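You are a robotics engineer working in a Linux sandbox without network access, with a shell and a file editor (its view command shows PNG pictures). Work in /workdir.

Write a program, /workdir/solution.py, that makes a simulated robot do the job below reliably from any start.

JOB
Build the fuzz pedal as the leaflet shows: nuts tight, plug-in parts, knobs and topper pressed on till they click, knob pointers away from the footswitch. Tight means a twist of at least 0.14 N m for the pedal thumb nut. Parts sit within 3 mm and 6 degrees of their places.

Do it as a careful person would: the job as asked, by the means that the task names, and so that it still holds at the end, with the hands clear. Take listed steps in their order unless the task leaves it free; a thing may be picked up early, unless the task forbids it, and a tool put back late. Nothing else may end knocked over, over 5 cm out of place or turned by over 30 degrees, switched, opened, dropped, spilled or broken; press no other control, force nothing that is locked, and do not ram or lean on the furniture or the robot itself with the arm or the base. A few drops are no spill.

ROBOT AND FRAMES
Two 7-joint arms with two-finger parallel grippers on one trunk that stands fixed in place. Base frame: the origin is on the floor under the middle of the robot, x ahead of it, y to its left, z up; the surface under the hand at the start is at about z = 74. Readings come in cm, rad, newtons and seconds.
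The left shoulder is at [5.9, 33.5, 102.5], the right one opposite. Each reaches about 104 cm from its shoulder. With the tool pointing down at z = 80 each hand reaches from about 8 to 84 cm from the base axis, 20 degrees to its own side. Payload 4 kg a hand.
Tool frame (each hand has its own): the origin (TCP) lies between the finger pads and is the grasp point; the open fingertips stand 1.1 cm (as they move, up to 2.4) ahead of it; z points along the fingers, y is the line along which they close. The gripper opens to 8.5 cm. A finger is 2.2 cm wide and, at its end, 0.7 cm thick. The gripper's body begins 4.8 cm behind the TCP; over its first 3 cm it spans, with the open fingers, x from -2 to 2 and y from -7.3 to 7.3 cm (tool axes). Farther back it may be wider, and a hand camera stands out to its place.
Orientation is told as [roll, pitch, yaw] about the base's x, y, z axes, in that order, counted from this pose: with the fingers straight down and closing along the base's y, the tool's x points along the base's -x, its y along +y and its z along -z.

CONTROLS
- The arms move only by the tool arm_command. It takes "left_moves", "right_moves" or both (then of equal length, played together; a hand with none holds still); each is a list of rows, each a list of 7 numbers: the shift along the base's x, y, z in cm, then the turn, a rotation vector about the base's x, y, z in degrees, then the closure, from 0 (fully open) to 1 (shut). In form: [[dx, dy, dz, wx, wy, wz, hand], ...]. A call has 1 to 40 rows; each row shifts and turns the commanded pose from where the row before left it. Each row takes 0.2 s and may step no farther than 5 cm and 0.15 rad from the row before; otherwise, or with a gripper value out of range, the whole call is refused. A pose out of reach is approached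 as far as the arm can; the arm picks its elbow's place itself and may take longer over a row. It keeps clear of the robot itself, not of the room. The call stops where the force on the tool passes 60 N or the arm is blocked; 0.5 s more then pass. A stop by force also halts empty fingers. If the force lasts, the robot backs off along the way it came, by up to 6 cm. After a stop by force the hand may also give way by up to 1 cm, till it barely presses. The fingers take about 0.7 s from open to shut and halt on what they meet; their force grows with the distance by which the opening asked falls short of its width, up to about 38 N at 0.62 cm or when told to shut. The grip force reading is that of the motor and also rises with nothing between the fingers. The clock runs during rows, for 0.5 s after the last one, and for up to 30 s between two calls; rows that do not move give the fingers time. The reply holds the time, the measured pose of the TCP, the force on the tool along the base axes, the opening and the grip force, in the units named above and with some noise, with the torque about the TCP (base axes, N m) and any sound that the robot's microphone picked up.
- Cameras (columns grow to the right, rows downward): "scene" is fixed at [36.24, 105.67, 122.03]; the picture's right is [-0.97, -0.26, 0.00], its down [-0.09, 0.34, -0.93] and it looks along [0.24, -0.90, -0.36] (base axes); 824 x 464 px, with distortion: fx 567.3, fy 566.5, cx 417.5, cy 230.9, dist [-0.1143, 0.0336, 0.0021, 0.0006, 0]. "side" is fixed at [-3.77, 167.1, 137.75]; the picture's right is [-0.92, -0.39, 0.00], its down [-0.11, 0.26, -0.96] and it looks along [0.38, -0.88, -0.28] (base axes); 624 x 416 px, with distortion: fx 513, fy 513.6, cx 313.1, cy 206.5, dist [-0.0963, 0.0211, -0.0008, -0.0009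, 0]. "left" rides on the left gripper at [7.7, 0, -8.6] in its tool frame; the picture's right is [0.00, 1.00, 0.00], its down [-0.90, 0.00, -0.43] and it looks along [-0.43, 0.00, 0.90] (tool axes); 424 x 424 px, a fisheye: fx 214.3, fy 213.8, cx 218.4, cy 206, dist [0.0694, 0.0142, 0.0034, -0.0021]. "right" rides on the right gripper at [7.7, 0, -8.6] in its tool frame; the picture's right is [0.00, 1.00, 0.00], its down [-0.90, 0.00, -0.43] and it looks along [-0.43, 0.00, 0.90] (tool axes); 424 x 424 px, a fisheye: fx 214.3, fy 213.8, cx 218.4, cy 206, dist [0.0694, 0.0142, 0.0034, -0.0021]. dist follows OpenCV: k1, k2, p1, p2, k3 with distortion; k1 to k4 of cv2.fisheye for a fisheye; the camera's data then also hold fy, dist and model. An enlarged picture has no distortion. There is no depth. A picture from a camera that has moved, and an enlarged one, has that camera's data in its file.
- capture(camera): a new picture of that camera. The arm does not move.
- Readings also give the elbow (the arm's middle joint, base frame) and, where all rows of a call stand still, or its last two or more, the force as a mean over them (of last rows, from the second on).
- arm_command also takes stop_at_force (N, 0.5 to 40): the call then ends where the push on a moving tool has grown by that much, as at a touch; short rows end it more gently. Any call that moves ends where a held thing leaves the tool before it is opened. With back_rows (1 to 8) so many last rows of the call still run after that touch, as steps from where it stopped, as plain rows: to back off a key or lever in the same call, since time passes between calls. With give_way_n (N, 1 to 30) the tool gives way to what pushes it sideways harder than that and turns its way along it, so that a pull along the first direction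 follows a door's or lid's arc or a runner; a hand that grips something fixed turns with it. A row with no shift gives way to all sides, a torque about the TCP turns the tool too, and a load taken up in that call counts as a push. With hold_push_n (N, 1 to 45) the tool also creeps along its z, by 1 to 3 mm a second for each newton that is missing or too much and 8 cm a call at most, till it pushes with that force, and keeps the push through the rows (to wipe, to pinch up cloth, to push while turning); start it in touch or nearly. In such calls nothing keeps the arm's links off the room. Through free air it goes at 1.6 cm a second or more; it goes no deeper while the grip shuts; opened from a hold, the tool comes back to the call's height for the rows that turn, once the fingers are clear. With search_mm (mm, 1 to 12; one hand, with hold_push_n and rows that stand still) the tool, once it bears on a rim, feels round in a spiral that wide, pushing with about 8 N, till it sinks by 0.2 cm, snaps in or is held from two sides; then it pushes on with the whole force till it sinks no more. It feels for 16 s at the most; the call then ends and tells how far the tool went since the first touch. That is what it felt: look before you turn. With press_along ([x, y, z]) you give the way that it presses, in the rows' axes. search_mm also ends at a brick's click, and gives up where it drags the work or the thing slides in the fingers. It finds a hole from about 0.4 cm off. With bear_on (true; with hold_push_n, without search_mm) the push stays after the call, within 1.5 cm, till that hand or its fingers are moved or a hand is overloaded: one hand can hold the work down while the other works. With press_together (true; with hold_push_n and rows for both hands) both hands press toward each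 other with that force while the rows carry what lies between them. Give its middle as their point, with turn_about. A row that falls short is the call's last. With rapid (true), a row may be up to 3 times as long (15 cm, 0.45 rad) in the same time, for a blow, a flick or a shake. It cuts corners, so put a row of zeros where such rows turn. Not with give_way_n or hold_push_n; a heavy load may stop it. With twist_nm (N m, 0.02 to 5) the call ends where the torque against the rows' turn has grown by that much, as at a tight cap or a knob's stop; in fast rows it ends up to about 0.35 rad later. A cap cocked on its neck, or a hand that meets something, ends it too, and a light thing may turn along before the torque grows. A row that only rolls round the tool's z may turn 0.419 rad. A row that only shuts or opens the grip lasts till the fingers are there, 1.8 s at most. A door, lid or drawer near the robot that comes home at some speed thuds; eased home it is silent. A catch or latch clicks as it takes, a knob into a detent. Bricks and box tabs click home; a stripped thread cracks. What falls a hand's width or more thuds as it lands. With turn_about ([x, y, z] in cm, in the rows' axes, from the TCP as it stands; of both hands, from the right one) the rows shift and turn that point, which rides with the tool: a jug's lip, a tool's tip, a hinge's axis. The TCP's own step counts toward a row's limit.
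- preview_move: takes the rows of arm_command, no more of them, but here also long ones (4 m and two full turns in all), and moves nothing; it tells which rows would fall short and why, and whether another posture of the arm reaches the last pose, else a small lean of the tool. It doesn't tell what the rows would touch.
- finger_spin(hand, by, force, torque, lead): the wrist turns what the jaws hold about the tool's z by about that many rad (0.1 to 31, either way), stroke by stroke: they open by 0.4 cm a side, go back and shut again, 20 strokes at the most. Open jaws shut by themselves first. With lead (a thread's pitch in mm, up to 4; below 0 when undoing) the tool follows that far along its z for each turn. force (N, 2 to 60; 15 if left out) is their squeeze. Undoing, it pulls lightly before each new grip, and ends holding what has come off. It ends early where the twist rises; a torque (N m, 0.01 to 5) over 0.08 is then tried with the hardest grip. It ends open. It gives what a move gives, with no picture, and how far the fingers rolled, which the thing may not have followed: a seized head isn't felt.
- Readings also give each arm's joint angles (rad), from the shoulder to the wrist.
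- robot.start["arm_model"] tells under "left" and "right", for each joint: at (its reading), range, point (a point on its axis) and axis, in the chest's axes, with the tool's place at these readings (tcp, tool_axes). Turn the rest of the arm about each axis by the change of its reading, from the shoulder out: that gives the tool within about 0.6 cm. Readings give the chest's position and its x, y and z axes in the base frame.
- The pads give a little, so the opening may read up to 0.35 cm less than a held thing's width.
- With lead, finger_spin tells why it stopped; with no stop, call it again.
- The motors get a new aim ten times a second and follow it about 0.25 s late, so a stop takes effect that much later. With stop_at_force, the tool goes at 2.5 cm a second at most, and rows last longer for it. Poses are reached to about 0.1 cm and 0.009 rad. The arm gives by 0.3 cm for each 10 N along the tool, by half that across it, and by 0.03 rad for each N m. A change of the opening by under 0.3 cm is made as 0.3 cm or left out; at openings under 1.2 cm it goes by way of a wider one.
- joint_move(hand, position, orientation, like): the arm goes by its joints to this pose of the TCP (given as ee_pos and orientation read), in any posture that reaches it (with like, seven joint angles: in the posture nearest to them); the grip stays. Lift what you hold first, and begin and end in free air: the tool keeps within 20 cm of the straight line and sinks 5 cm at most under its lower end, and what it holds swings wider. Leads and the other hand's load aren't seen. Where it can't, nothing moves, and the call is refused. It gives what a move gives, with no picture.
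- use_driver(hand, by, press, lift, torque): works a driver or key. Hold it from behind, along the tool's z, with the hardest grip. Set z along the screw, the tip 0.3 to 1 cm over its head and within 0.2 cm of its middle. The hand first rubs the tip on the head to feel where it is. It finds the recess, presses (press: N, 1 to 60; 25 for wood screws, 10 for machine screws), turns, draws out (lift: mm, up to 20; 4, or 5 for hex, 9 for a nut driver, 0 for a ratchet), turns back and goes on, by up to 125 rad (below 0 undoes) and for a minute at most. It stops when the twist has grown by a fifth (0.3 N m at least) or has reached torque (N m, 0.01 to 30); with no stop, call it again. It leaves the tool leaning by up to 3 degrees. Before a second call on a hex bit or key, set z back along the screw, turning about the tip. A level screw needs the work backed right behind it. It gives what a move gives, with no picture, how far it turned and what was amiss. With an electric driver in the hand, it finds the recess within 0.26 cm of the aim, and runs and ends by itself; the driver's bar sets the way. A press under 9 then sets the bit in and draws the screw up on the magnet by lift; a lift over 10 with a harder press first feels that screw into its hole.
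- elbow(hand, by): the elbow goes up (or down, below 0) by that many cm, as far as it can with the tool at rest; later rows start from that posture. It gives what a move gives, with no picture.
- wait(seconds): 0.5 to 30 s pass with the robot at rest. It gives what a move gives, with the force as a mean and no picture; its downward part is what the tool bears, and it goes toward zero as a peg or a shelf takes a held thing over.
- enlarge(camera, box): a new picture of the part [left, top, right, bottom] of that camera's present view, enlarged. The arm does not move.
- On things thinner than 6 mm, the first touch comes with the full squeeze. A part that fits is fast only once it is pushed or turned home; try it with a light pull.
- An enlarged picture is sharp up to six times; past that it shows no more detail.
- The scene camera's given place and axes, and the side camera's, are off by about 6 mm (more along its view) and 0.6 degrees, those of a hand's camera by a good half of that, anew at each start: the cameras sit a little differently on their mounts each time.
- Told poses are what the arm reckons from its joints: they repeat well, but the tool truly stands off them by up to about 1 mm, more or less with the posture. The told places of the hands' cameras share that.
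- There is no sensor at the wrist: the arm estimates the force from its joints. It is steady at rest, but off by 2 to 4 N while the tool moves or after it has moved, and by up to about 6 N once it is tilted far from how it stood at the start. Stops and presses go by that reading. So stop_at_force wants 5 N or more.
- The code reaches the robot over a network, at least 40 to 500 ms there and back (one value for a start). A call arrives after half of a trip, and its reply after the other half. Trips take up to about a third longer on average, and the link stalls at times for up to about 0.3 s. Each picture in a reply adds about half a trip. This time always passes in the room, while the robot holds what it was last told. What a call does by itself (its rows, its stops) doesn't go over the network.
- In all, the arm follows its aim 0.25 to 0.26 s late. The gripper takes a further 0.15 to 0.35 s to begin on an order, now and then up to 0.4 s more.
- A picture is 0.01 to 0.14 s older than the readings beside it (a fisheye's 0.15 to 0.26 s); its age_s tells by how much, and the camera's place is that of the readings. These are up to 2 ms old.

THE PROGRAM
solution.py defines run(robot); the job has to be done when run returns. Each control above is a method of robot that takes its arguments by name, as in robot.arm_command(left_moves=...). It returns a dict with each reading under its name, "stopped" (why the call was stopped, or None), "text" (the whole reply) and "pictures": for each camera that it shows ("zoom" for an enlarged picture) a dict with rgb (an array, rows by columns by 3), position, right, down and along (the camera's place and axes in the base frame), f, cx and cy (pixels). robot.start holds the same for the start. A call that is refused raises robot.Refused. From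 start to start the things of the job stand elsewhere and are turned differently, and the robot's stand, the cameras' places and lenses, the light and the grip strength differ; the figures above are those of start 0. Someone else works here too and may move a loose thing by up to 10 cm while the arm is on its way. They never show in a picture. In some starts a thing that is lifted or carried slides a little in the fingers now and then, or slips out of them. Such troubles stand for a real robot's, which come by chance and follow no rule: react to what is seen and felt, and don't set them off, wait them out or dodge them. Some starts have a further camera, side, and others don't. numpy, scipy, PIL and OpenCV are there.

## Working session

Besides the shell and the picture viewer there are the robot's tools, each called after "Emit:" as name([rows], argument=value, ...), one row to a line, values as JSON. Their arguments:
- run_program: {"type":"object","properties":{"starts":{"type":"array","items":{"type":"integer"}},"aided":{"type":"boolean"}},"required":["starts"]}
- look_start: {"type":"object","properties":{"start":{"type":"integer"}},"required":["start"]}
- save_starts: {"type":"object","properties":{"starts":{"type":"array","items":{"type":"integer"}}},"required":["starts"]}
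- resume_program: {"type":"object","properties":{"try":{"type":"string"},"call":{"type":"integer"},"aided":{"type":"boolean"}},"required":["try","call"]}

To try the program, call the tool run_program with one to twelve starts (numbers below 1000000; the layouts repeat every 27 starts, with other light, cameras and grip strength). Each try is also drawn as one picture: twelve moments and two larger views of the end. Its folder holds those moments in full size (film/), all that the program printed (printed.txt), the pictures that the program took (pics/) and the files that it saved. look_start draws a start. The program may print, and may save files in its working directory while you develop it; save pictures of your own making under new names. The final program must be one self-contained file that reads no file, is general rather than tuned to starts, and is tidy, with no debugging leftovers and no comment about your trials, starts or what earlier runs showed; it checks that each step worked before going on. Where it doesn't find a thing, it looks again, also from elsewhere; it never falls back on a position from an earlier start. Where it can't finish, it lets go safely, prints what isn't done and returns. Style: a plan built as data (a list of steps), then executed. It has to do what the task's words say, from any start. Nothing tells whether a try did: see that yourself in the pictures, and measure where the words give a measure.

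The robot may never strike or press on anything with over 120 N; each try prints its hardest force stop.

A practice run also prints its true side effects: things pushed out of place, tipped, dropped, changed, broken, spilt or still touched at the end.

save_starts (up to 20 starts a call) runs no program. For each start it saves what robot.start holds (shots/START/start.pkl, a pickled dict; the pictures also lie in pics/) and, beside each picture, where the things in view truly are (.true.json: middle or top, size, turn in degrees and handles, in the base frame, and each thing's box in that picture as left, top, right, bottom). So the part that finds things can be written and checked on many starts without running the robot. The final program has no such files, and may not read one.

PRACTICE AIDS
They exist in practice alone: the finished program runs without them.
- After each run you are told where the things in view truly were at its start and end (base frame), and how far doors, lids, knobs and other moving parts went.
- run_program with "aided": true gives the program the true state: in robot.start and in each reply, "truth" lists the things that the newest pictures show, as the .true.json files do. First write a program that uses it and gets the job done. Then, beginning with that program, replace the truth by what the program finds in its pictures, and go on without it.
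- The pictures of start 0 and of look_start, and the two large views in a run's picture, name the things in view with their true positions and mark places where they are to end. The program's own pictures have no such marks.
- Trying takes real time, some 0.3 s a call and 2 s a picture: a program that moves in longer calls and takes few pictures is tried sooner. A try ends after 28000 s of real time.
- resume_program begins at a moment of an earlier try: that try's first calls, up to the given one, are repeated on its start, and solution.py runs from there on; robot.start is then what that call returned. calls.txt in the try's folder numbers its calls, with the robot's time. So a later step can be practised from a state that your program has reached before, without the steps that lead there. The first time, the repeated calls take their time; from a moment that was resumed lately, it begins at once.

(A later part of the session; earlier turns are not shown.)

```bash
cd /workdir && cat src/p40_bench.py src/p22_recognise.py
```

```text
# ---------------------------------------------------------------------------- what is where

TABLE_GUESS = 74.0
NEAR_TILES = [(59, 42), (80, 42), (80, 21), (59, 21), (59, 0), (80, 0), (59, -42), (80, -42), (80, -21), (59, -21)]
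WIDER_SEARCH = [([], 0.5), ([(98, -35)], 0.5), ([], 0.2), ([(80, -60), (59, -60), (98, 35), (80, 60), (59, 60)], 0.2), ([], 0.1)]
LIKELY, SURE = 0.48, 0.57


@dataclass(eq=False)
class Thing:
    """A part or fixture. aligned is false while a knob's pointer or the module's pins have not been seen."""
    kind: Kind
    pose: np.ndarray
    aligned: bool = True
    sure: bool = True

    @property
    def place(self):
        return self.pose[:3, 3]


@dataclass(eq=False)
class Spot:
    """A place in a survey picture that may hold a small part, with the share of each colour there."""
    strength: float
    place: np.ndarray
    eye: np.ndarray
    colours: dict

    def promise(self, kinds):
        share = max(sum(self.colours[colour] for colour in kind.colours) if kind.colours else 1 for kind in kinds)
        return self.strength * min(1, 0.4 + 4 * share)


class Bench:
    """Keeps track of the parts, the pedal and whatever else is in the way, and looks for them."""

    def __init__(self, rig):
        self.rig = rig
        self.mat = Thing(MAT, pose([0, 0, TABLE_GUESS + MAT_THICKNESS]))
        self.pedal, self.built, self.astray = None, [(BASE, np.eye(4))], False
        self.loose, self.fixtures, self.tiles, self.examined = [], [], [], []
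        self.ready, self.clutter = {}, np.zeros(EXTENT, np.float32)

    @property
    def in_pedal(self):
        return [] if self.pedal is None else [Thing(kind, self.pedal @ seat) for kind, seat in self.built]

    @property
    def things(self):
        return self.loose + self.fixtures + self.in_pedal

    @property
    def table(self):
        return self.mat.place[2] - MAT_THICKNESS

    def floor(self, place):
        """About how high a small part lies at a place: on the topmost plate there, else on the mat or the table."""
        levels = [self.table + 0.8]
        for thing in self.things:
            if thing.kind in SLABS and (abs(at(inv(thing.pose), place)[:2]) < PLATES[thing.kind][0]).all():
                levels.append(thing.place[2] + SLABS[thing.kind])
        return max(levels)

    def heights(self, things):
        """A map of how high the given things, the mat and the clutter stand on the bench."""
        chart = np.full(EXTENT, self.table, np.float32)
        solids = [at(thing.pose, corners) for thing in things + [self.mat]
                  for corners in thing.kind.shape.corners + PRONGS.get(thing.kind, [])]
        for corners in sorted(solids, key=lambda points: points[:, 2].max()):
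            paint(chart, corners, float(corners[:, 2].max()))
        return np.maximum(chart, self.clutter + np.float32(self.table))

    # Pictures.

    def nearer_hand(self, place):
        return min(self.rig.hands, key=lambda hand: np.linalg.norm(hand.shoulder - place))

    def picture(self, hand, points, margin, ignore=()):
        """An enlarged picture of some places that knows which things stand before them."""
        view, points = hand.look(points, margin), np.atleast_2d(points)
        probes = points if len(points) > 1 else points + lattice(margin, 0, margin / 3)
        if hand.load:
            view.screens.append((hand.load.kind.shape, view.tool @ hand.load.held))
        for thing in self.things:
            back = inv(thing.pose)
            if thing not in ignore and thing.kind not in ignore and thing.kind is not RESTS:
                if thing.kind.shape.hides(at(back, probes), at(back, view.eye), 0).any():
                    view.screens.append((thing.kind.shape, thing.pose))
        return view

    def pictures(self, hand, points, margin, eyes, ignore=()):
        """Pictures from several sides; the eyes are counted outward, leftward and upward from the places."""
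        middle = np.atleast_2d(points).mean(0)
        outward = rot(yaw_of(middle - hand.shoulder) * Z)
        views = []
        for eye in eyes:
            hand.travel(hand.viewpoint(middle, middle + outward @ eye))
            views.append(self.picture(hand, points, margin, ignore))
        return views

    # The whole bench.

    def photograph(self, middles):
        for middle in middles:
            place = np.array([*middle, self.mat.place[2] + 0.2])
            hand = self.rig.hands[0 if middle[1] >= 0 else 1]
            hand.travel(hand.viewpoint(place, place + [-2, 0, 32]))
            self.tiles.append(Tile(hand.look(place + lattice(12.5, 0, 12.5)), middle, place[2]))

    def survey(self):
        """Looks over the bench and finds the mat, the pedal and the big parts."""
        self.tiles, self.examined = [], []
        self.photograph(NEAR_TILES)
        masks, first = colour_masks(mosaic(self.tiles)[0]), self.pedal is None
        if first:
            self.mat.pose, self.fixtures = find_mat(self.tiles, masks, self.mat.place[2]).pose, []
        about_mat = paint(np.zeros(EXTENT, np.uint8), at(self.mat.pose, lattice(1, 0, 1) * [19, 50, 0]), 1) > 0
        *covered, topmost = (kind for kind, _ in self.built if kind in PLATES)
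        self.loose = [thing for thing in self.loose if thing.kind not in PLATES]
        for kind in PLATES:
            if kind not in covered and (first or kind is not HOLDER):
                T = self.find_big(kind, masks[kind.colours[0]] & about_mat, PLATES[BASE if kind is topmost else kind][1])
                if T is not None and kind is topmost:
                    self.pedal, self.astray = level(T) if first else nearest_alike(kind, level(T), self.pedal), False
                elif T is not None:
                    (self.fixtures if kind is HOLDER else self.loose).append(Thing(kind, T))
                    self.ready.setdefault(kind, shifted(T, 0.15 * Z))
                    if first and kind in (BOARD, FACE):
                        self.fixtures.append(Thing(RESTS, level(shifted(T, (self.mat.place[2] - T[2, 3]) * Z))))
        if self.astray or self.pedal is None:
            raise Trouble("the pedal is not to be seen")

    def find_big(self, kind, mask, height):
        """The pose of a big part of the mask's colour, or None; it is looked at closely unless it lies as usual."""
        cover, T = best_patch(mask, PLATES[kind][0], np.arange(-90, 90, 5) * DEG, kind is FRAME)
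        T = shifted(T, (self.mat.place[2] + height) * Z)
        found = find_plate([tile.view for tile in self.tiles], kind, T)
        if found.score < 0.55 and cover > 0.2 and kind not in (BASE, HOLDER):
            middle = np.array([*T[:2, 3], self.mat.place[2] + 2])
            views = self.pictures(self.nearer_hand(middle), middle, 13, [(-3, 8, 30), (-3, -8, 30), (5, 0, 30)], list(PLATES))
            found = max(found, find_tipped_plate(views, kind, T, middle), key=lambda result: result.score)
        return found.pose if found.score > 0.4 else None

    def strangers(self):
        """The map of what is neither mat nor table nor a known thing."""
        rgb, source = mosaic(self.tiles)
        masks = colour_masks(rgb)
        strange = (source >= 0) & ~(masks["wood"] | masks["gold"])
        for number, tile in enumerate(self.tiles):
            strange[tile.window] &= ~(tile.cover(self.things, 0.6) & (source[tile.window] == number))
        strange = paint(strange.astype(np.uint8), at(self.mat.pose, lattice(1, 0, 1) * [16.5, 38.5, 0]), 0)
        strange[:cells(self.mat.place - (MAT_HALF[0] + 2) * X)[0]] = 0
        return strange

    def map_clutter(self):
        """Takes whatever is strange to rise steeply from its rim."""
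        strange = cv2.morphologyEx(self.strangers(), cv2.MORPH_OPEN, disc(0.15))
        strange = ndimage.binary_fill_holes(cv2.morphologyEx(strange, cv2.MORPH_CLOSE, disc(0.5))).astype(np.uint8)
        depth = cv2.distanceTransform(strange, cv2.DIST_L2, 3) * CELL
        self.clutter = np.where(strange, 0.8 + 2.5 * depth, 0).astype(np.float32)

    def spots(self, on_plates):
        """Places that may hold a small part; those on or beside other things, or off the table, count for less."""
        known = [fittings(t) if on_plates and t.kind in SLABS else t for t in self.things if t.kind is not RESTS or not on_plates]
        strange = ndimage.binary_fill_holes(cv2.dilate(self.strangers(), disc(0.4)))
        pieces, _ = ndimage.label(strange)
        long = np.array([False] + [max(s.stop - s.start for s in box) * CELL > 7 for box in ndimage.find_objects(pieces)])[pieces]
        broad = long & (cv2.morphologyEx(strange.astype(np.uint8), cv2.MORPH_OPEN, disc(2.6)) > 0)
        found = []
        for tile in self.tiles:
            for strength, place in tile.spots(known):
                beyond = np.linalg.norm(place - tile.middle) - min(np.linalg.norm(place - t.middle) for t in self.tiles)
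                on_mat = at(inv(self.mat.pose), place)[:2]
                corner, off_table = np.linalg.norm(abs(on_mat) - MAT_HALF) < 1.3, on_mat[0] < -MAT_HALF[0] - 4.5
                doubt = 4 if broad[cells(place)] or off_table else 1.6 if corner or long[cells(place)] else 1
                around = colour_masks(tile.view.sample(tile.view.pixels(place + lattice(0.6, 0, 0.1)), tile.view.rgb))
                found.append(Spot(strength / doubt / (1 + beyond / 15), place, tile.view.eye,
                                  {colour: mask.mean() for colour, mask in around.items()}))
        return found

    # Small parts.

    def examine(self, place, kinds=SMALL_KINDS, hand=None, height=None):
        """Looks closely at a place from three sides and notes the small part that lies there, if any."""
        place = np.array([*place[:2], height or self.floor(place) + 0.5])
        eyes = [(-3, 7, 21), (-3, -7, 21), (6, 0, 21)]
        views = self.pictures(hand or self.nearer_hand(place), place, 2.8, eyes, ignore=SMALL_KINDS)
        fits = recognise(views, place, kinds)
        if not fits or fits[0][1].score < LIKELY or not self.has_room(fits[0][1].pose):
            return None
        kind, result = fits[0]
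        thing = Thing(kind, self.at_rest(views, kind, result.pose), sure=result.score > SURE)
        if kind is MODULE:
            thing.aligned = hint_share(views, kind, thing.pose) > 0.55
        if kind in KNOBS:
            turn = pointer_of(views, thing.pose)
            thing.aligned = turn is not None and thing.pose[2, 2] > 0.95
            thing.pose = thing.pose @ pose(axes=rot((turn or 0) * Z))
        self.loose = [t for t in self.loose if t.kind in PLATES or gap(t.pose, thing.pose) > 0.9] + [thing]
        return thing

    def has_room(self, T):
        """Whether a loose part can be at a pose: not sunk into a plate, nor where a part is built in."""
        return T[2, 3] > self.floor(T[:3, 3]) - 0.5 and all(t.kind in PLATES or gap(t.pose, T) > 0.9 for t in self.in_pedal)

    def at_rest(self, views, kind, T):
        """Sets a fitted part square on the mat or the table if it is nearly so."""
        upward = T[2, :3]
        axis = int(abs(upward).argmax())
        ideal = np.sign(upward[axis]) * np.eye(3)[axis]
        if kind.round and abs(upward[2]) < 0.7:
            ideal = unit(flat(upward))
        if angle(upward, ideal) > (8 if kind.round else 5) * DEG:
            return T
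        square = T @ pose(axes=rot(turn_between(ideal, upward)))
        lowest = at(square, kind.shape.skin)[:, 2].min()
        supports = [z for z in (self.table, self.table + MAT_THICKNESS, self.floor(T[:3, 3])) if abs(z - lowest) < 0.3]
        square = shifted(square, (supports[0] - lowest if supports else 0) * Z)
        return fit(views, kind.shape, square, 0.1, (0.3, 0.3, 0.001, 0.0001, 0.0001, 0.1)).pose

    def lacking(self, wanted, kinds=SMALL_KINDS, surely=False):
        found = [thing.kind for thing in self.loose if thing.sure or not surely]
        return [kind for kind in kinds if wanted.count(kind) > found.count(kind)]

    def search(self, wanted, least, on_plates):
        """Examines the spots of at least the given promise till no wanted small part is lacking."""
        spots, misses = self.spots(on_plates), 0
        while (lacking := self.lacking(wanted, surely=True)) and spots and misses < 8:
            spot = max(spots, key=lambda each: each.promise(lacking))
            if spot.promise(lacking) < least:
                break
            spots.remove(spot)
            explained = any(t.kind.shape.hides(at(inv(t.pose), [spot.place]), at(inv(t.pose), spot.eye), 0.4)[0] for t in self.loose)
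            if not explained and all(np.linalg.norm(spot.place - other) > 1.5 for other in self.examined):
                found = None
                with suppress(OutOfReach):
                    found = self.examine(spot.place)
                if not found or np.linalg.norm(flat(found.place - spot.place)) > 0.5:
                    self.examined.append(spot.place)
                misses += not (found and found.sure)
        return not lacking

    def take_stock(self, wanted):
        """Finds the parts that are wanted, looking farther out if need be."""
        begun = self.pedal is not None
        self.survey()
        for middles, least in WIDER_SEARCH:
            self.photograph(middles)
            if self.search(wanted, least, on_plates=begun):
                break
        self.map_clutter()


def fittings(thing):
    """What stands on a plate, and the plate's rim and holes."""
    (x, y), top = PLATES[thing.kind][0], SLABS[thing.kind]
    solids = [solid for solid in thing.kind.shape.solid if solid.skin(99)[:, 2].max() > top + 0.01]
    solids += [Cone(mark.radius, top - 0.1, top, mark.middle[:2]) for mark in thing.kind.shape.drawn if isinstance(mark, Ring)]
    solids += [Box((a * x, a * (x - 0.1)), (b * y, b * (y - 0.1)), (top - 0.1, top)) for a in (-1, 1) for b in (-1, 1)]
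    return Thing(Kind("fittings", Shape(bulk=solids), ()), thing.pose)


def nearest_alike(kind, T, reference):
    """Of the poses in which a part looks the same as in T, the one turned least from the reference."""
    alike = [T] + [T @ pose(axes=rot(np.pi * axis)) for axis in kind.same]
    if kind.round and kind not in KNOBS:
        alike = [pose(A[:3, 3], rot(turn_between(reference[:3, 2], A[:3, 2])) @ reference[:3, :3]) for A in alike]
    return max(alike, key=lambda A: np.trace(A[:3, :3].T @ reference[:3, :3]))


# ---------------------------------------------------------------------------- telling what a thing is

def colour_masks(rgb):
    hsv = cv2.cvtColor(np.atleast_3d(rgb).astype(np.float32).reshape(len(rgb), -1, 3) / 255, cv2.COLOR_RGB2HSV)
    hue, rich, bright = np.moveaxis(hsv.reshape(rgb.shape), -1, 0)

    def hues(low, high):
        return (hue - low) % 360 < high - low

    return {"red": hues(-25, 12) & (rich > 0.42), "orange": hues(0, 27) & (rich > 0.48),
            "gold": hues(25, 75) & ((rich > 0.6) | (bright > 0.93) & (hue > 44)),
            "wood": hues(20, 50) & (rich > 0.27) & (rich < 0.68), "green": hues(95, 160) & (rich > 0.25),
            "teal": hues(155, 194) & (rich > 0.3), "blue": hues(194, 230) & (rich > 0.27),
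            "pale": (rich < 0.27) & (bright > 0.45), "dark": (bright < 0.2) | (rich < 0.27) & (bright < 0.5)}


def colour_share(views, kind, T):
    """How much of a part's outline is filled with its own colours."""
    if not kind.colours:
        return 1.0
    shares = []
    for view in views:
        points = at(T, 0.8 * kind.shape.skin)
        points = points[view.shows(points)]
        if len(points):
            masks = colour_masks(view.sample(view.pixels(points), view.rgb))
            shares.append(np.any([masks[c] for c in kind.colours], 0).mean())
    return float(np.mean(shares)) if shares else 0.0


def attitudes(kind):
    """Ways to be turned, some 18 degrees apart, leaving out those that look the same."""
    found = []
    for tilt in np.arange(0, 91 if kind.same and kind.round else 181, 18) * DEG:
        yaws = np.linspace(0, 2 * np.pi, max(1, round(22 * np.sin(tilt))), endpoint=False)
        rolls = [0] if kind.round else np.arange(0, 180, 18) * DEG
        if tilt < 91 * DEG or len(kind.same) < 2:
            found += [rot(yaw * Z) @ rot(tilt * Y) @ rot(roll * Z) for yaw in yaws for roll in rolls]
    return found


def pointer_of(views, T):
    """The turn of a knob's white pointer about the knob's axis, or None if it is not seen."""
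    yaws = np.arange(0, 360, 1.5) * DEG
    spokes = at(T, np.linspace(0.3, 0.85, 8)[:, None] * np.array([heading(yaw) for yaw in yaws])[:, None] + 0.9 * Z)
    views = [view for view in views if unit(view.eye - T[:3, 3]) @ T[:3, 2] > 0.2 and view.shows(spokes.reshape(-1, 3)).mean() > 0.8]
    if not views:
        return None
    pale = np.mean([np.quantile(view.sample(view.pixels(spokes)).min(2), 0.3, axis=1) for view in views], 0)
    ridge = ndimage.gaussian_filter1d(pale - ndimage.median_filter(pale, 41, mode="wrap"), 2.5, mode="wrap")
    if ridge.max() < 12:
        return None
    yaw, along, across = yaws[ridge.argmax()], np.linspace(0.2, 0.84, 17), np.linspace(-0.2, 0.2, 41)
    strip = at(T, along[:, None, None] * heading(yaw) + across[:, None] * heading(yaw + np.pi / 2) + 0.9 * Z)
    slopes = []
    for view in views:
        pale = view.sample(view.pixels(strip)).min(2)
        low, high = np.quantile(pale, [0.25, 0.85], axis=1, keepdims=True)
        white = np.clip(2.5 * (pale - low) / (high - low + 1e-6) - 1, 1e-6, 1)
        middles = white @ across / white.sum(1)
        slopes += list((middles[9:] - middles[:-9]) / (along[9] - along[0]))
    return float(wrap(yaw + np.clip(np.median(slopes), -0.15, 0.15)))


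def hint_share(views, kind, T):
    """How well pins, legs or a pointer show where the pose has them; a half where nothing tells."""
    if kind in KNOBS:
        return 0.5 if pointer_of(views, T) is None else 1.0
    hints = Shape(bulk=kind.shape.solid, hints=kind.shape.hints, step=0.03)
    if sum(len(view.outline(hints, T, rough=True)[0]) for view in views) < 20:
        return 0.5
    return scan(views, hints, [T], np.zeros((1, 3)), 0.1)[0][0]


def settle(views, kind, T, reach=0.2):
    """Fits a small part from a rough pose; the score also counts its hints and colours."""
    slack = (1, 1, 1, 0.5, 0.5, 0.5)
    result = fit(views, kind.shape, fit(views, kind.shape, T, reach, slack).pose, 0.08, slack)
    rough = scan(views, kind.shape, [result.pose], np.zeros((1, 3)), 0.07)[0][0]
    result.score = (result.score + rough) / 2 * (0.85 + 0.3 * hint_share(views, kind, result.pose))
    result.score *= min(1, 0.4 + 1.5 * colour_share(views, kind, result.pose))
    return result


def best_fit(views, kind, place):
    """The best fit of one kind of small part near a place, however it is turned."""
    size = kind.shape.radius
    step = max(0.13, 0.085 * size)
    found = scan(views, kind.shape, [pose(place, axes) for axes in attitudes(kind)], lattice(0.6 + 0.5 * size, 1.0, step), 1.25 * step)
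    best = max((settle(views, kind, T, 1.5 * step) for _, T in found[:4]), key=lambda result: result.score)
    if best.score > 0.4 and len(kind.same) < 2:
        rivals = [best.pose @ pose(axes=rot(quarters * np.pi / 2 * Y)) for quarters in ((2,) if kind.round else (1, 2, 3))]
        best = max([best] + [settle(views, kind, T, 0.15) for T in rivals], key=lambda result: result.score)
    if 0.4 < best.score < 0.72:
        nearby = [best.pose @ pose(axes=rot(turn)) for turn in lattice(11, 0 if kind.round else 11, 5) * DEG]
        found = scan(views, kind.shape, nearby, lattice(0.3, 0.5, 0.06), 0.07)
        best = max([best] + [settle(views, kind, T, 0.08) for _, T in found[:3]], key=lambda result: result.score)
    return best


def recognise(views, place, kinds):
    """The kinds that the small part near a place could be, with their fits, the likeliest first."""
    around = place + lattice(1.2, 0, 0.15)
    seen = colour_masks(np.concatenate([view.sample(view.pixels(around), view.rgb) for view in views]))
    fits = []
    for kind in kinds:
        if not kind.colours or seen[kind.colours[0]].mean() > 0.06:
            fits.append((kind, best_fit(views, kind, place)))
            if fits[-1][1].score > 0.72:
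                break
    return sorted(fits, key=lambda entry: -entry[1].score)
```

```bash
cd /workdir && cat src/p50_grasps.py src/p60_handler.py
```

```text
# ---------------------------------------------------------------------------- how to hold a part

AZIMUTHS = np.arange(24) * 15 * DEG
TILTS = np.arange(-55, 56, 5) * DEG
STEEPEST = 58 * DEG
CLEARANCE = 0.08
HOVER = 4.0

# Where the middle of a grip may lie on the pad: across it, and inward from its tip.
ON_PAD = np.array(list(itertools.product(np.arange(-6, 7) * 0.15, np.arange(-4, 8) * 0.15)))

# For round parts: the width, and the stretch of the axis along which the pads touch.
BARRELS = {SPACER: (1.4, -0.6, 0.6), NUT: (2.07, -0.3, 0.6), TRANSISTOR: (0.95, -0.5, 0.57), TOPPER: (2.45, -0.6, 0.6),
           **{knob: (2.12, -0.9, 0.88) for knob in KNOBS}}


@dataclass(eq=False)
class Grip:
    """A way to pinch a part, in its own axes: the patch is where the pads may touch, around the middle."""
    middle: np.ndarray
    jaw: np.ndarray
    width: float
    patch: np.ndarray
    size: float
    cost: float = 0.0
    rough: bool = False


def flat_grip(middle, jaw, width, first, second, cost=0.0):
    """A grip on two flat faces that reach as far as the vectors first and second."""
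    steps = np.linspace(-0.9, 0.9, 9)
    patch = np.array([a * first + b * second for a in steps for b in steps])
    size = 2.4 * np.sqrt(np.linalg.norm(first) * np.linalg.norm(second))
    return Grip(np.array(middle, float), jaw, width, patch, size, cost)


def grips(kind, T):
    """The ways to pinch a part that lies in the pose T."""
    if kind.round:
        width, low, high = BARRELS[kind]
        line, upward = np.linspace(low - high, high - low, 21)[:, None] / 2 * Z, T[2, :3]
        if abs(upward[2]) > 0.995:
            jaws = [unit(flat(heading(azimuth) @ T[:3, :3])) for azimuth in AZIMUTHS[:12]]
        else:
            jaws = [rot(roll * DEG * Z) @ unit(np.cross(Z, upward)) for roll in (0, -15, 15, -30, 30)]
        found = [Grip((low + high) / 2 * Z, jaw, width, line, high - low) for jaw in jaws]
        ends = kind.hull[:, 2]
        return found + [flat_grip((ends.max() + ends.min()) / 2 * Z, Z, np.ptp(ends), 0.3 * width * X, 0.3 * width * Y, 1.0)]
    if kind is MODULE:
        return [flat_grip(0 * Z, Y, 2.2, 0.6 * X, 0.65 * Z), flat_grip(0 * Z, X, 1.2, 1.1 * Y, 0.65 * Z),
                flat_grip(-0.25 * Z, Z, 1.8, 0.8 * Y, 0.2 * X, 1.0)]
    if kind is BATTERY:
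        return [flat_grip(0 * Z, Y, 4.8, 1.3 * X, 0.85 * Z), flat_grip(0 * Z, X, 2.6, 1.3 * Y, 0.85 * Z),
                flat_grip(0 * Z, Z, 1.7, 1.3 * Y, 1.3 * X)]
    if kind is BOARD:
        return [flat_grip((*FOOTSWITCH, BOARD_TOP + 0.9), Y, 1.8, 0.9 * X, 0.9 * Z)]
    if kind is FRAME:
        return [flat_grip((x, y, 3.2), Y, 0.25, 1.0 * X, 0.8 * Z, abs(x) / 8) for x in (-4, -3, 0, 3, 4) for y in (-6.375, 6.375)]
    return [flat_grip((0.5, 0, FACE_TOP + 2.05), rot(roll * DEG * Y) @ X, 0.7, 0.9 * Y, rot(roll * DEG * Y) @ (0.8 * Z), abs(roll) / 40)
            for roll in (0, -10, 10, -20, 20, -30, 30)]


def rough_grips(kind, T):
    """Level pinches from all sides, for a part that is hemmed in; it turns as the fingers shut."""
    found, points = [], kind.hull
    for azimuth in AZIMUTHS[:12]:
        jaw, across = heading(azimuth) @ T[:3, :3], heading(azimuth + np.pi / 2) @ T[:3, :3]
        middle = jaw * ((points @ jaw).max() + (points @ jaw).min()) / 2
        found.append(flat_grip(middle, jaw, np.ptp(points @ jaw), 0.4 * across, 0.4 * T[2, :3], 3.0))
        found[-1].rough = True
    return found


def pad_places(width):
    return np.stack([ON_PAD[:, 0], 0 * ON_PAD[:, 0], tip_of(width) - ON_PAD[:, 1]], 1)


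def looseness(grip, held_axes):
    """For each place on the pad, a cost for how little of the grip's patch the pad covers."""
    patch = grip.patch @ held_axes.T
    inside = np.minimum(PAD_HALF - 0.05 - abs(patch[:, 0] + ON_PAD[:, :1]), ON_PAD[:, 1:] - patch[:, 2])
    shares = np.array([(inside > 0).mean(1), np.clip(inside / 0.3, 0, 1).mean(1)])
    touched, covered = grip.size * (shares if np.ptp(grip.patch[:, :2]) == 0 else np.sqrt(shares))
    cost = 8 * np.maximum(0, 1 - covered / min(grip.size, 2.4)) ** 2 + 0.5 * ON_PAD[:, 0] ** 2 + grip.cost
    return np.where(touched > 0.42, cost, np.inf)


@cache
def gripper_points(width, opening, shut_too):
    """Points on the fingers as they shut from opening to width, and points on the rest of the gripper."""
    boxes, reach = gripper_boxes(opening), tip_of(width) - tip_of(opening)
    tips = [boxes[k].skin(0.3) + reach * Z for k in (7, 8, 12, 13)] + [gripper_boxes(width)[k].skin(0.3) for k in (7, 12) if shut_too]
    rest = [box.skin(1.1 if box.ends[0, 2] > -14 else 2.5) for k, box in enumerate(boxes) if k not in (7, 8, 12, 13)]
    return np.concatenate(tips), np.concatenate(rest)


@dataclass
class Move:
    """A part's way from one pose to another in one grasp; held is its pose in the tool's frame."""
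    cost: float
    hand: Hand
    grip: Grip
    held: np.ndarray
    opening: float
    target: np.ndarray


class Planner:
    """Chooses the hand, the grasp and, if one grasp will not do, a place to set the part down in between."""

    def __init__(self, bench, thing, obstacles=None):
        self.bench, self.thing, self.kind = bench, thing, thing.kind
        if obstacles is None:
            obstacles = [t for t in bench.things if t is not thing] + (self.bulk_of(thing) if self.kind in PLATES else [])
        self.chart = bench.heights(obstacles)
        self.charts = [cv2.dilate(self.chart, disc(margin)).ravel() for margin in (0.1, 0.3, 0.8)]
        self.sites = {}

    @staticmethod
    def bulk_of(thing):
        """A big part as an obstacle to the fingers that take it; they may reach under the face plate's handle."""
        solids = [s for s in thing.kind.shape.solid if thing.kind is not FACE or not isinstance(s, Box) or s.ends[0, 2] < FACE_TOP]
        return [Thing(Kind("bulk", Shape(bulk=solids), ()), thing.pose)]

    def room(self, points, axes, origins, chart):
        """For each origin of the tool, how far the lowest of the points stays over a chart."""
        points = points @ axes.T
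        points = points[points[:, 2] < self.bench.table + 14 - origins[:, 2].min()]
        if not len(points):
            return np.full(len(origins), 9.0)
        index = (np.round(points[:, :2] / CELL).astype(np.int32) @ [EXTENT[1], 1])[:, None] + np.ravel_multi_index(cells(origins), EXTENT)
        return (points[:, 2:].astype(np.float32) - chart.take(index, mode="clip")).min(0) + origins[:, 2]

    def site(self, middle, axes, width, opening):
        """For each hand and place on the pad, the cost of having the tool there with the given axes."""
        key = (np.round(middle, 1).tobytes(), np.round(axes * 50).astype(int).tobytes(), width, opening)
        if key not in self.sites:
            self.sites[key] = None
            tool = pose(middle - axes @ [0, 0, tip_of(width)], axes)
            strains = np.array([max(hand.strain(shifted(tool, z * Z)) for z in (0, HOVER)) for hand in self.bench.rig.hands])
            if strains.min() < np.inf:
                origins = middle - pad_places(width) @ axes.T
                tips, rest = gripper_points(width, opening, self.kind not in PLATES)
                tight, wide = (self.room(tips, axes, origins, chart) for chart in self.charts[:2])
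                body = np.repeat(self.room(rest, axes, origins[1::3], self.charts[2]), 3)
                cost = 1.5 * (wide < CLEARANCE) + 4 * np.maximum(0, 0.2 - tight) + np.maximum(0, 1.2 - body)
                cost = np.where((tight > CLEARANCE) & (body > 0.3), cost + (angle(axes[:, 2], -Z) / STEEPEST) ** 2, np.inf)
                if cost.min() < np.inf:
                    self.sites[key] = 1.5 * strains[:, None] + cost
        return self.sites[key]

    def picks(self, T, ways=None):
        """The grasps of the part in the pose T: grip, the part's axes in the tool, opening, costs."""
        found = []
        for grip in ways or grips(self.kind, T):
            for sign, tilt in itertools.product((1, -1), TILTS):
                jaw = sign * T[:3, :3] @ grip.jaw
                ahead = unit(jaw[2] * jaw - Z)
                axes = np.stack([np.cross(jaw, ahead), jaw, ahead], 1) @ rot(-tilt * Y)
                if abs(jaw[2]) > 0.55 or -axes[2, 2] < np.cos(STEEPEST):
                    continue
                for spare, worry in ((1.0, 0.0), (0.6, 1.0)):
                    opening = max(grip.width + spare, 1.25)
                    costs = self.site(at(T, grip.middle), axes, grip.width, opening)
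                    if costs is not None:
                        costs = costs + looseness(grip, axes.T @ T[:3, :3]) + worry + 3 * abs(jaw[2]) * (self.kind is not FACE)
                        if costs.min() < np.inf:
                            found.append((grip, axes.T @ T[:3, :3], opening, costs))
        return sorted(found, key=lambda pick: pick[3].min())

    def transfer(self, picks, targets, leaning=None):
        """The cheapest move that takes one of the picks to one of the target poses, or None.

        leaning gives the cost of the tool's axes at the target.
        """
        best, turns = None, np.array([T[:3, :3] for T in targets])
        for grip, held_axes, opening, pick_costs in picks:
            if best and pick_costs.min() >= best.cost:
                break
            tools = turns @ held_axes.T
            for k in np.flatnonzero((-tools[:, 2, 2] > np.cos(STEEPEST)) & (abs(tools[:, 2, 1]) < 0.55)):
                extra = leaning(tools[k]) if leaning else 0.0
                if extra + pick_costs.min() >= (best.cost if best else np.inf):
                    continue
                costs = self.site(at(targets[k], grip.middle), tools[k], grip.width, max(grip.width + 0.6, 1.25))
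                if costs is not None:
                    costs = costs + pick_costs + extra
                    hand, place = np.unravel_index(costs.argmin(), costs.shape)
                    if costs.min() < (best.cost if best else np.inf):
                        held = pose(pad_places(grip.width)[place] - held_axes @ grip.middle, held_axes)
                        best = Move(float(costs.min()), self.bench.rig.hands[hand], grip, held, opening, targets[k])
        return best

    def free_spots(self, keep_out=None):
        """For each hand, the handiest place on the mat with room around it."""
        blocked = abs(self.chart - self.bench.mat.place[2]) > 0.1
        room = cv2.distanceTransform((~blocked).astype(np.uint8), cv2.DIST_L2, 3) * CELL
        if keep_out is not None:
            room[keep_out] = 0
        places = np.argwhere(room[::5, ::5] > self.kind.shape.radius + 1.2) * 5
        points = np.column_stack([places * CELL + CORNER, np.full(len(places), self.bench.mat.place[2])])
        spots = []
        for hand in self.bench.rig.hands if len(places) else []:
            distance = np.linalg.norm(flat(hand.shoulder) - points * [1, 1, 0], axis=1)
            worth = np.minimum(room[tuple(places.T)], 5.5) - 0.2 * abs(distance - 54) - 0.01 * np.linalg.norm(points - self.thing.place, axis=1)
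            spots.append(points[worth.argmax()])
        return spots

    def resting(self, spot, upward):
        """The poses, one for each azimuth, of the part on a spot with the given direction of its own upward."""
        axes = rot(turn_between(upward, Z))
        height = 0.15 - (self.kind.shape.skin @ axes.T)[:, 2].min()
        return [pose(spot + height * Z, rot(azimuth * Z) @ axes) for azimuth in AZIMUTHS]

    def sides(self, picks):
        """The directions in the part that may point up when it is set down."""
        if not self.kind.round:
            return [X, -X] if self.kind is MODULE else [Z, -Z]
        across = [unit(np.cross(grip.jaw, Z)) * s for grip, *_ in picks[:1] for s in (1, -1) if abs(grip.jaw[2]) < 0.5]
        across += [unit(flat(self.thing.pose[2, :3]))] * bool(abs(self.thing.pose[2, 2]) < 0.95)
        return across if self.kind is TRANSISTOR else [Z] + [-Z] * bool(self.kind.same) + across

    def route(self, seats, leaning, keep_out=None):
        """The next move toward one of the seats, and whether it ends there."""
        picks = self.picks(self.thing.pose)
        direct = self.transfer(picks, seats, leaning) if self.thing.aligned and seats else None
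        if direct and direct.cost < 7 or self.kind in PLATES:
            return direct, True
        best, best_cost, spots = direct, direct.cost if direct else np.inf, self.free_spots(keep_out)
        for spot in spots:
            for upward in self.sides(picks):
                for T in self.resting(spot, upward):
                    move = self.transfer(picks, [T])
                    if move and 3 + 0.6 * move.cost < best_cost:
                        cost = 2 + 0.6 * move.cost + self.onward(T, spot, seats, leaning)
                        if cost < best_cost:
                            best, best_cost = move, cost
        if best is None:
            picks = self.picks(self.thing.pose, rough_grips(self.kind, self.thing.pose))
            places = [T for spot in spots for T in self.resting(spot, self.thing.pose[2, :3])]
            return self.transfer(picks, places) if places else None, False
        return best, best is direct

    def onward(self, T, spot, seats, leaning):
        """Roughly what it costs to get the part from a pose between moves to its seat."""
        T = shifted(T, -0.15 * Z)
        upright = self.kind.round and abs(T[2, 2]) > 0.99
        if not seats or upright and (self.kind not in KNOBS or not self.thing.aligned):
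            return 1.0 if upright else 3.0
        picks = self.picks(T, None if upright else grips(self.kind, T)[:1 if self.kind.round else 2])
        move = self.transfer(picks, seats, leaning) if self.kind not in KNOBS or upright else None
        if move or upright:
            return move.cost if move else np.inf
        move = self.transfer(picks, self.resting(spot, Z)) if self.kind not in PRONGS else None
        return 4 + 0.6 * move.cost if move else np.inf


def seat_poses(kind, T):
    """The poses in which a part counts as being in the pose T."""
    alike = [T] + [T @ pose(axes=rot(np.pi * axis)) for axis in kind.same]
    if kind.round and kind not in KNOBS:
        alike = [pose(A[:3, 3], rot(azimuth * Z) @ np.diag([1, 1, 1] if A[2, 2] > 0 else [1, -1, -1])) for A in alike for azimuth in AZIMUTHS]
    return alike


def in_good_view(axes):
    """The cost of the tool's axes at a seat: the camera should look down on it."""
    return 2 * max(0.0, 0.25 - axes[2, 0]) + 10 * max(0.0, -0.2 - axes[2, 0])


def straight_down(axes):
    return 0.0 if -axes[2, 2] > 0.9995 else np.inf


# ---------------------------------------------------------------------------- handling parts

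TOUCH = 6.0
DOWNWARD = [0, 0, -1]


@dataclass
class Load:
    """A part between the fingers: held is its pose in the tool's frame, origin where it was taken from."""
    kind: Kind
    grip: Grip
    held: np.ndarray
    origin: np.ndarray


def way_in(tool):
    """The direction from which the fingers come to a pose: upward, but square to the jaws."""
    jaw = tool[:3, 1]
    return unit(Z - jaw[2] * jaw)


def centred(held, grip):
    """A part's pose in the tool once the pads have squared it up between them."""
    jaw = held[:3, :3] @ grip.jaw
    held = turned(held, turn_between(jaw, np.sign(jaw[1]) * Y), at(held, grip.middle))
    return shifted(held, -at(held, grip.middle)[1] * Y)


def pinches(hand, grip):
    return (0.5 if grip.rough else grip.width - min(0.45, 0.6 * grip.width)) < hand.opening < grip.width + 0.25


class Handler:
    """Picks parts up and sets them down."""

    def __init__(self, rig):
        self.rig, self.bench = rig, Bench(rig)
        self.last_seen = None

    def descend(self, hand, T, force=TOUCH):
        """Goes gently to a pose below and tells how far short of it the tool ends."""
        hand.slide(T, 0.5, stop_at_force=force)
        return float(hand.pose[2, 3] - T[2, 3])

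    def sink(self, hand, T):
        """Goes gently straight down to the height of a pose."""
        return self.descend(hand, shifted(hand.aim, (T[2, 3] - hand.aim[2, 3]) * Z))

    def steady(self, hand, T, within=0.05, tries=3):
        """Comes down to a pose nearby, and does so again, allowing for the miss, till it is met well."""
        aim = T
        for _ in range(tries):
            hand.follow(straight(hand.aim, shifted(aim, 0.8 * Z), 1.5) + [shifted(aim, z * Z) for z in (0.8, 0.4, 0)], rest=2)
            miss = T[:3, 3] - hand.pose[:3, 3]
            if np.linalg.norm(flat(miss)) < within and abs(miss[2]) < 0.2:
                break
            aim = shifted(pose(hand.aim[:3, 3], T[:3, :3]), 0.8 * miss)

    def confirm(self, hand, thing):
        """Checks from above that a part still lies where it was, and touches up its pose."""
        shape, big = thing.kind.shape, thing.kind in PLATES
        view = self.bench.picture(hand, at(thing.pose, shape.skin) if big else thing.place, 1.0 + shape.radius * (not big), [thing])
        slack = (1, 1, 0.5, 0.05, 0.05, 0.1) if big else (0.3, 0.3, 0.01, 0.005, 0.005, 0.1)
        result = refit([view], shape, thing.pose, (0.25, 0.5, 0.8) if big else (0.15, 0.35), slack)
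        if result.points > 15:
            if result.score < (0.38 if big else 0.25) or colour_share([view], thing.kind, result.pose) < 0.15 * (not big):
                raise Trouble(f"the {thing.kind.name} is no longer where it was")
            thing.pose = nearest_alike(thing.kind, result.pose, thing.pose)

    def hover(self, T, move):
        """Brings the opened hand over a part in the pose T."""
        tool = T @ inv(move.held)
        move.hand.set_opening(move.opening, now=False)
        move.hand.travel(shifted(tool, HOVER * way_in(tool)))

    def take_hold(self, thing, move):
        hand, tool = move.hand, thing.pose @ inv(move.held)
        self.steady(hand, shifted(tool, 2.2 * way_in(tool)), 0.09, 2)
        if self.descend(hand, shifted(hand.aim, -2.2 * way_in(tool))) > 0.3:
            raise Trouble(f"the fingers met something on their way to the {thing.kind.name}")
        hand.set_opening(0)
        if not pinches(hand, move.grip):
            raise Trouble(f"the fingers did not get the {thing.kind.name}")

    def pick_up(self, thing, move):
        hand = move.hand
        self.hover(thing.pose, move)
        self.bench.loose.remove(thing)
        self.last_seen = thing.place
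        self.confirm(hand, thing)
        self.take_hold(thing, move)
        hand.load = Load(thing.kind, move.grip, centred(inv(hand.pose) @ thing.pose, move.grip), thing.pose)
        stopped = hand.slide(shifted(hand.aim, 2.5 * Z), 0.9)
        if stopped or not pinches(hand, move.grip):
            raise Trouble(f"the {thing.kind.name} did not come up: {stopped}")

    def look_at_load(self, hand):
        """Finds out from a picture how the part really sits between the fingers."""
        load = hand.load
        shape = load.kind.shape
        view = hand.look(at(hand.pose @ load.held, shape.skin), 0.7)
        view.camera, view.screens = hand.mount, [(gripper_shape(hand.opening), np.eye(4))]
        slack = (1, 1, 1, 0.1, 0.1, 0.1) if hand.burdened else (0.2, 0.05, 0.2, 0.02, 0.1, 0.02)
        result = refit([view], shape, load.held, (0.25, 0.5, 0.8) if hand.burdened else (0.12, 0.25), slack)
        if not hand.burdened:
            unturned = refit([view], shape, load.held, (0.12, 0.25), (0.05, 0.02, 0.05, 0.002, 0.002, 0.002))
            result = unturned if unturned.score > result.score - 0.07 else result
        if result.score < 0.55:
            turns = np.arange(-30, 31, 3) * DEG / (3 if hand.burdened else 1)
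            poses = [turned(load.held, a * Y, at(load.held, load.grip.middle)) for a in turns]
            start = scan([view], shape, poses, lattice(0.8, 0, 0.06)[:, [0, 2, 1]], 0.08)[0][1]
            result = max(result, refit([view], shape, start, (0.1, 0.3), slack), key=lambda each: each.score)
        if result.score < 0.35:
            raise Trouble(f"the {load.kind.name} is not to be seen between the fingers")
        load.held = nearest_alike(load.kind, result.pose, load.held)
        turn = pointer_of([view], load.held) if load.kind in KNOBS else None
        if turn is not None:
            load.held = load.held @ pose(axes=rot(turn * Z))

    def let_go(self, hand):
        """Opens the fingers a little and lifts them clear."""
        hand.set_opening(min(max(hand.opening + 0.75, 1.25), FULL_OPENING))
        hand.load = None
        hand.slide(shifted(hand.aim, 2.5 * way_in(hand.aim)), 0.9)

    def set_down(self, hand, T):
        """Lays the held part down in the pose T and looks how it has come to rest."""
        kind = hand.load.kind
        hand.travel(shifted(T @ inv(hand.load.held), HOVER * Z))
        with suppress(Trouble):
            self.look_at_load(hand)
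        tool = nearest_alike(kind, T, hand.pose @ hand.load.held) @ inv(hand.load.held)
        hand.slide(shifted(tool, 1.5 * Z))
        self.descend(hand, shifted(tool, -0.2 * Z))
        self.let_go(hand)
        self.last_seen = T[:3, 3]
        thing = Thing(kind, T) if kind in PLATES else self.bench.examine(T[:3, 3], [kind], hand)
        if thing is None:
            raise Trouble(f"the {kind.name} did not stay where it was set down")
        if kind in PLATES:
            self.bench.loose.append(thing)
        return thing

    def free_hands(self):
        """After a trouble: puts back what is still held, and lifts the hands."""
        for hand in self.rig.hands:
            with suppress(Trouble):
                if hand.load and pinches(hand, hand.load.grip):
                    self.set_down(hand, shifted(hand.load.origin, 0.15 * Z))
            if hand.load:
                self.last_seen = (hand.pose @ hand.load.held)[:3, 3]
            if hand.load or hand.closure > 0.9:
                self.let_go(hand)
```

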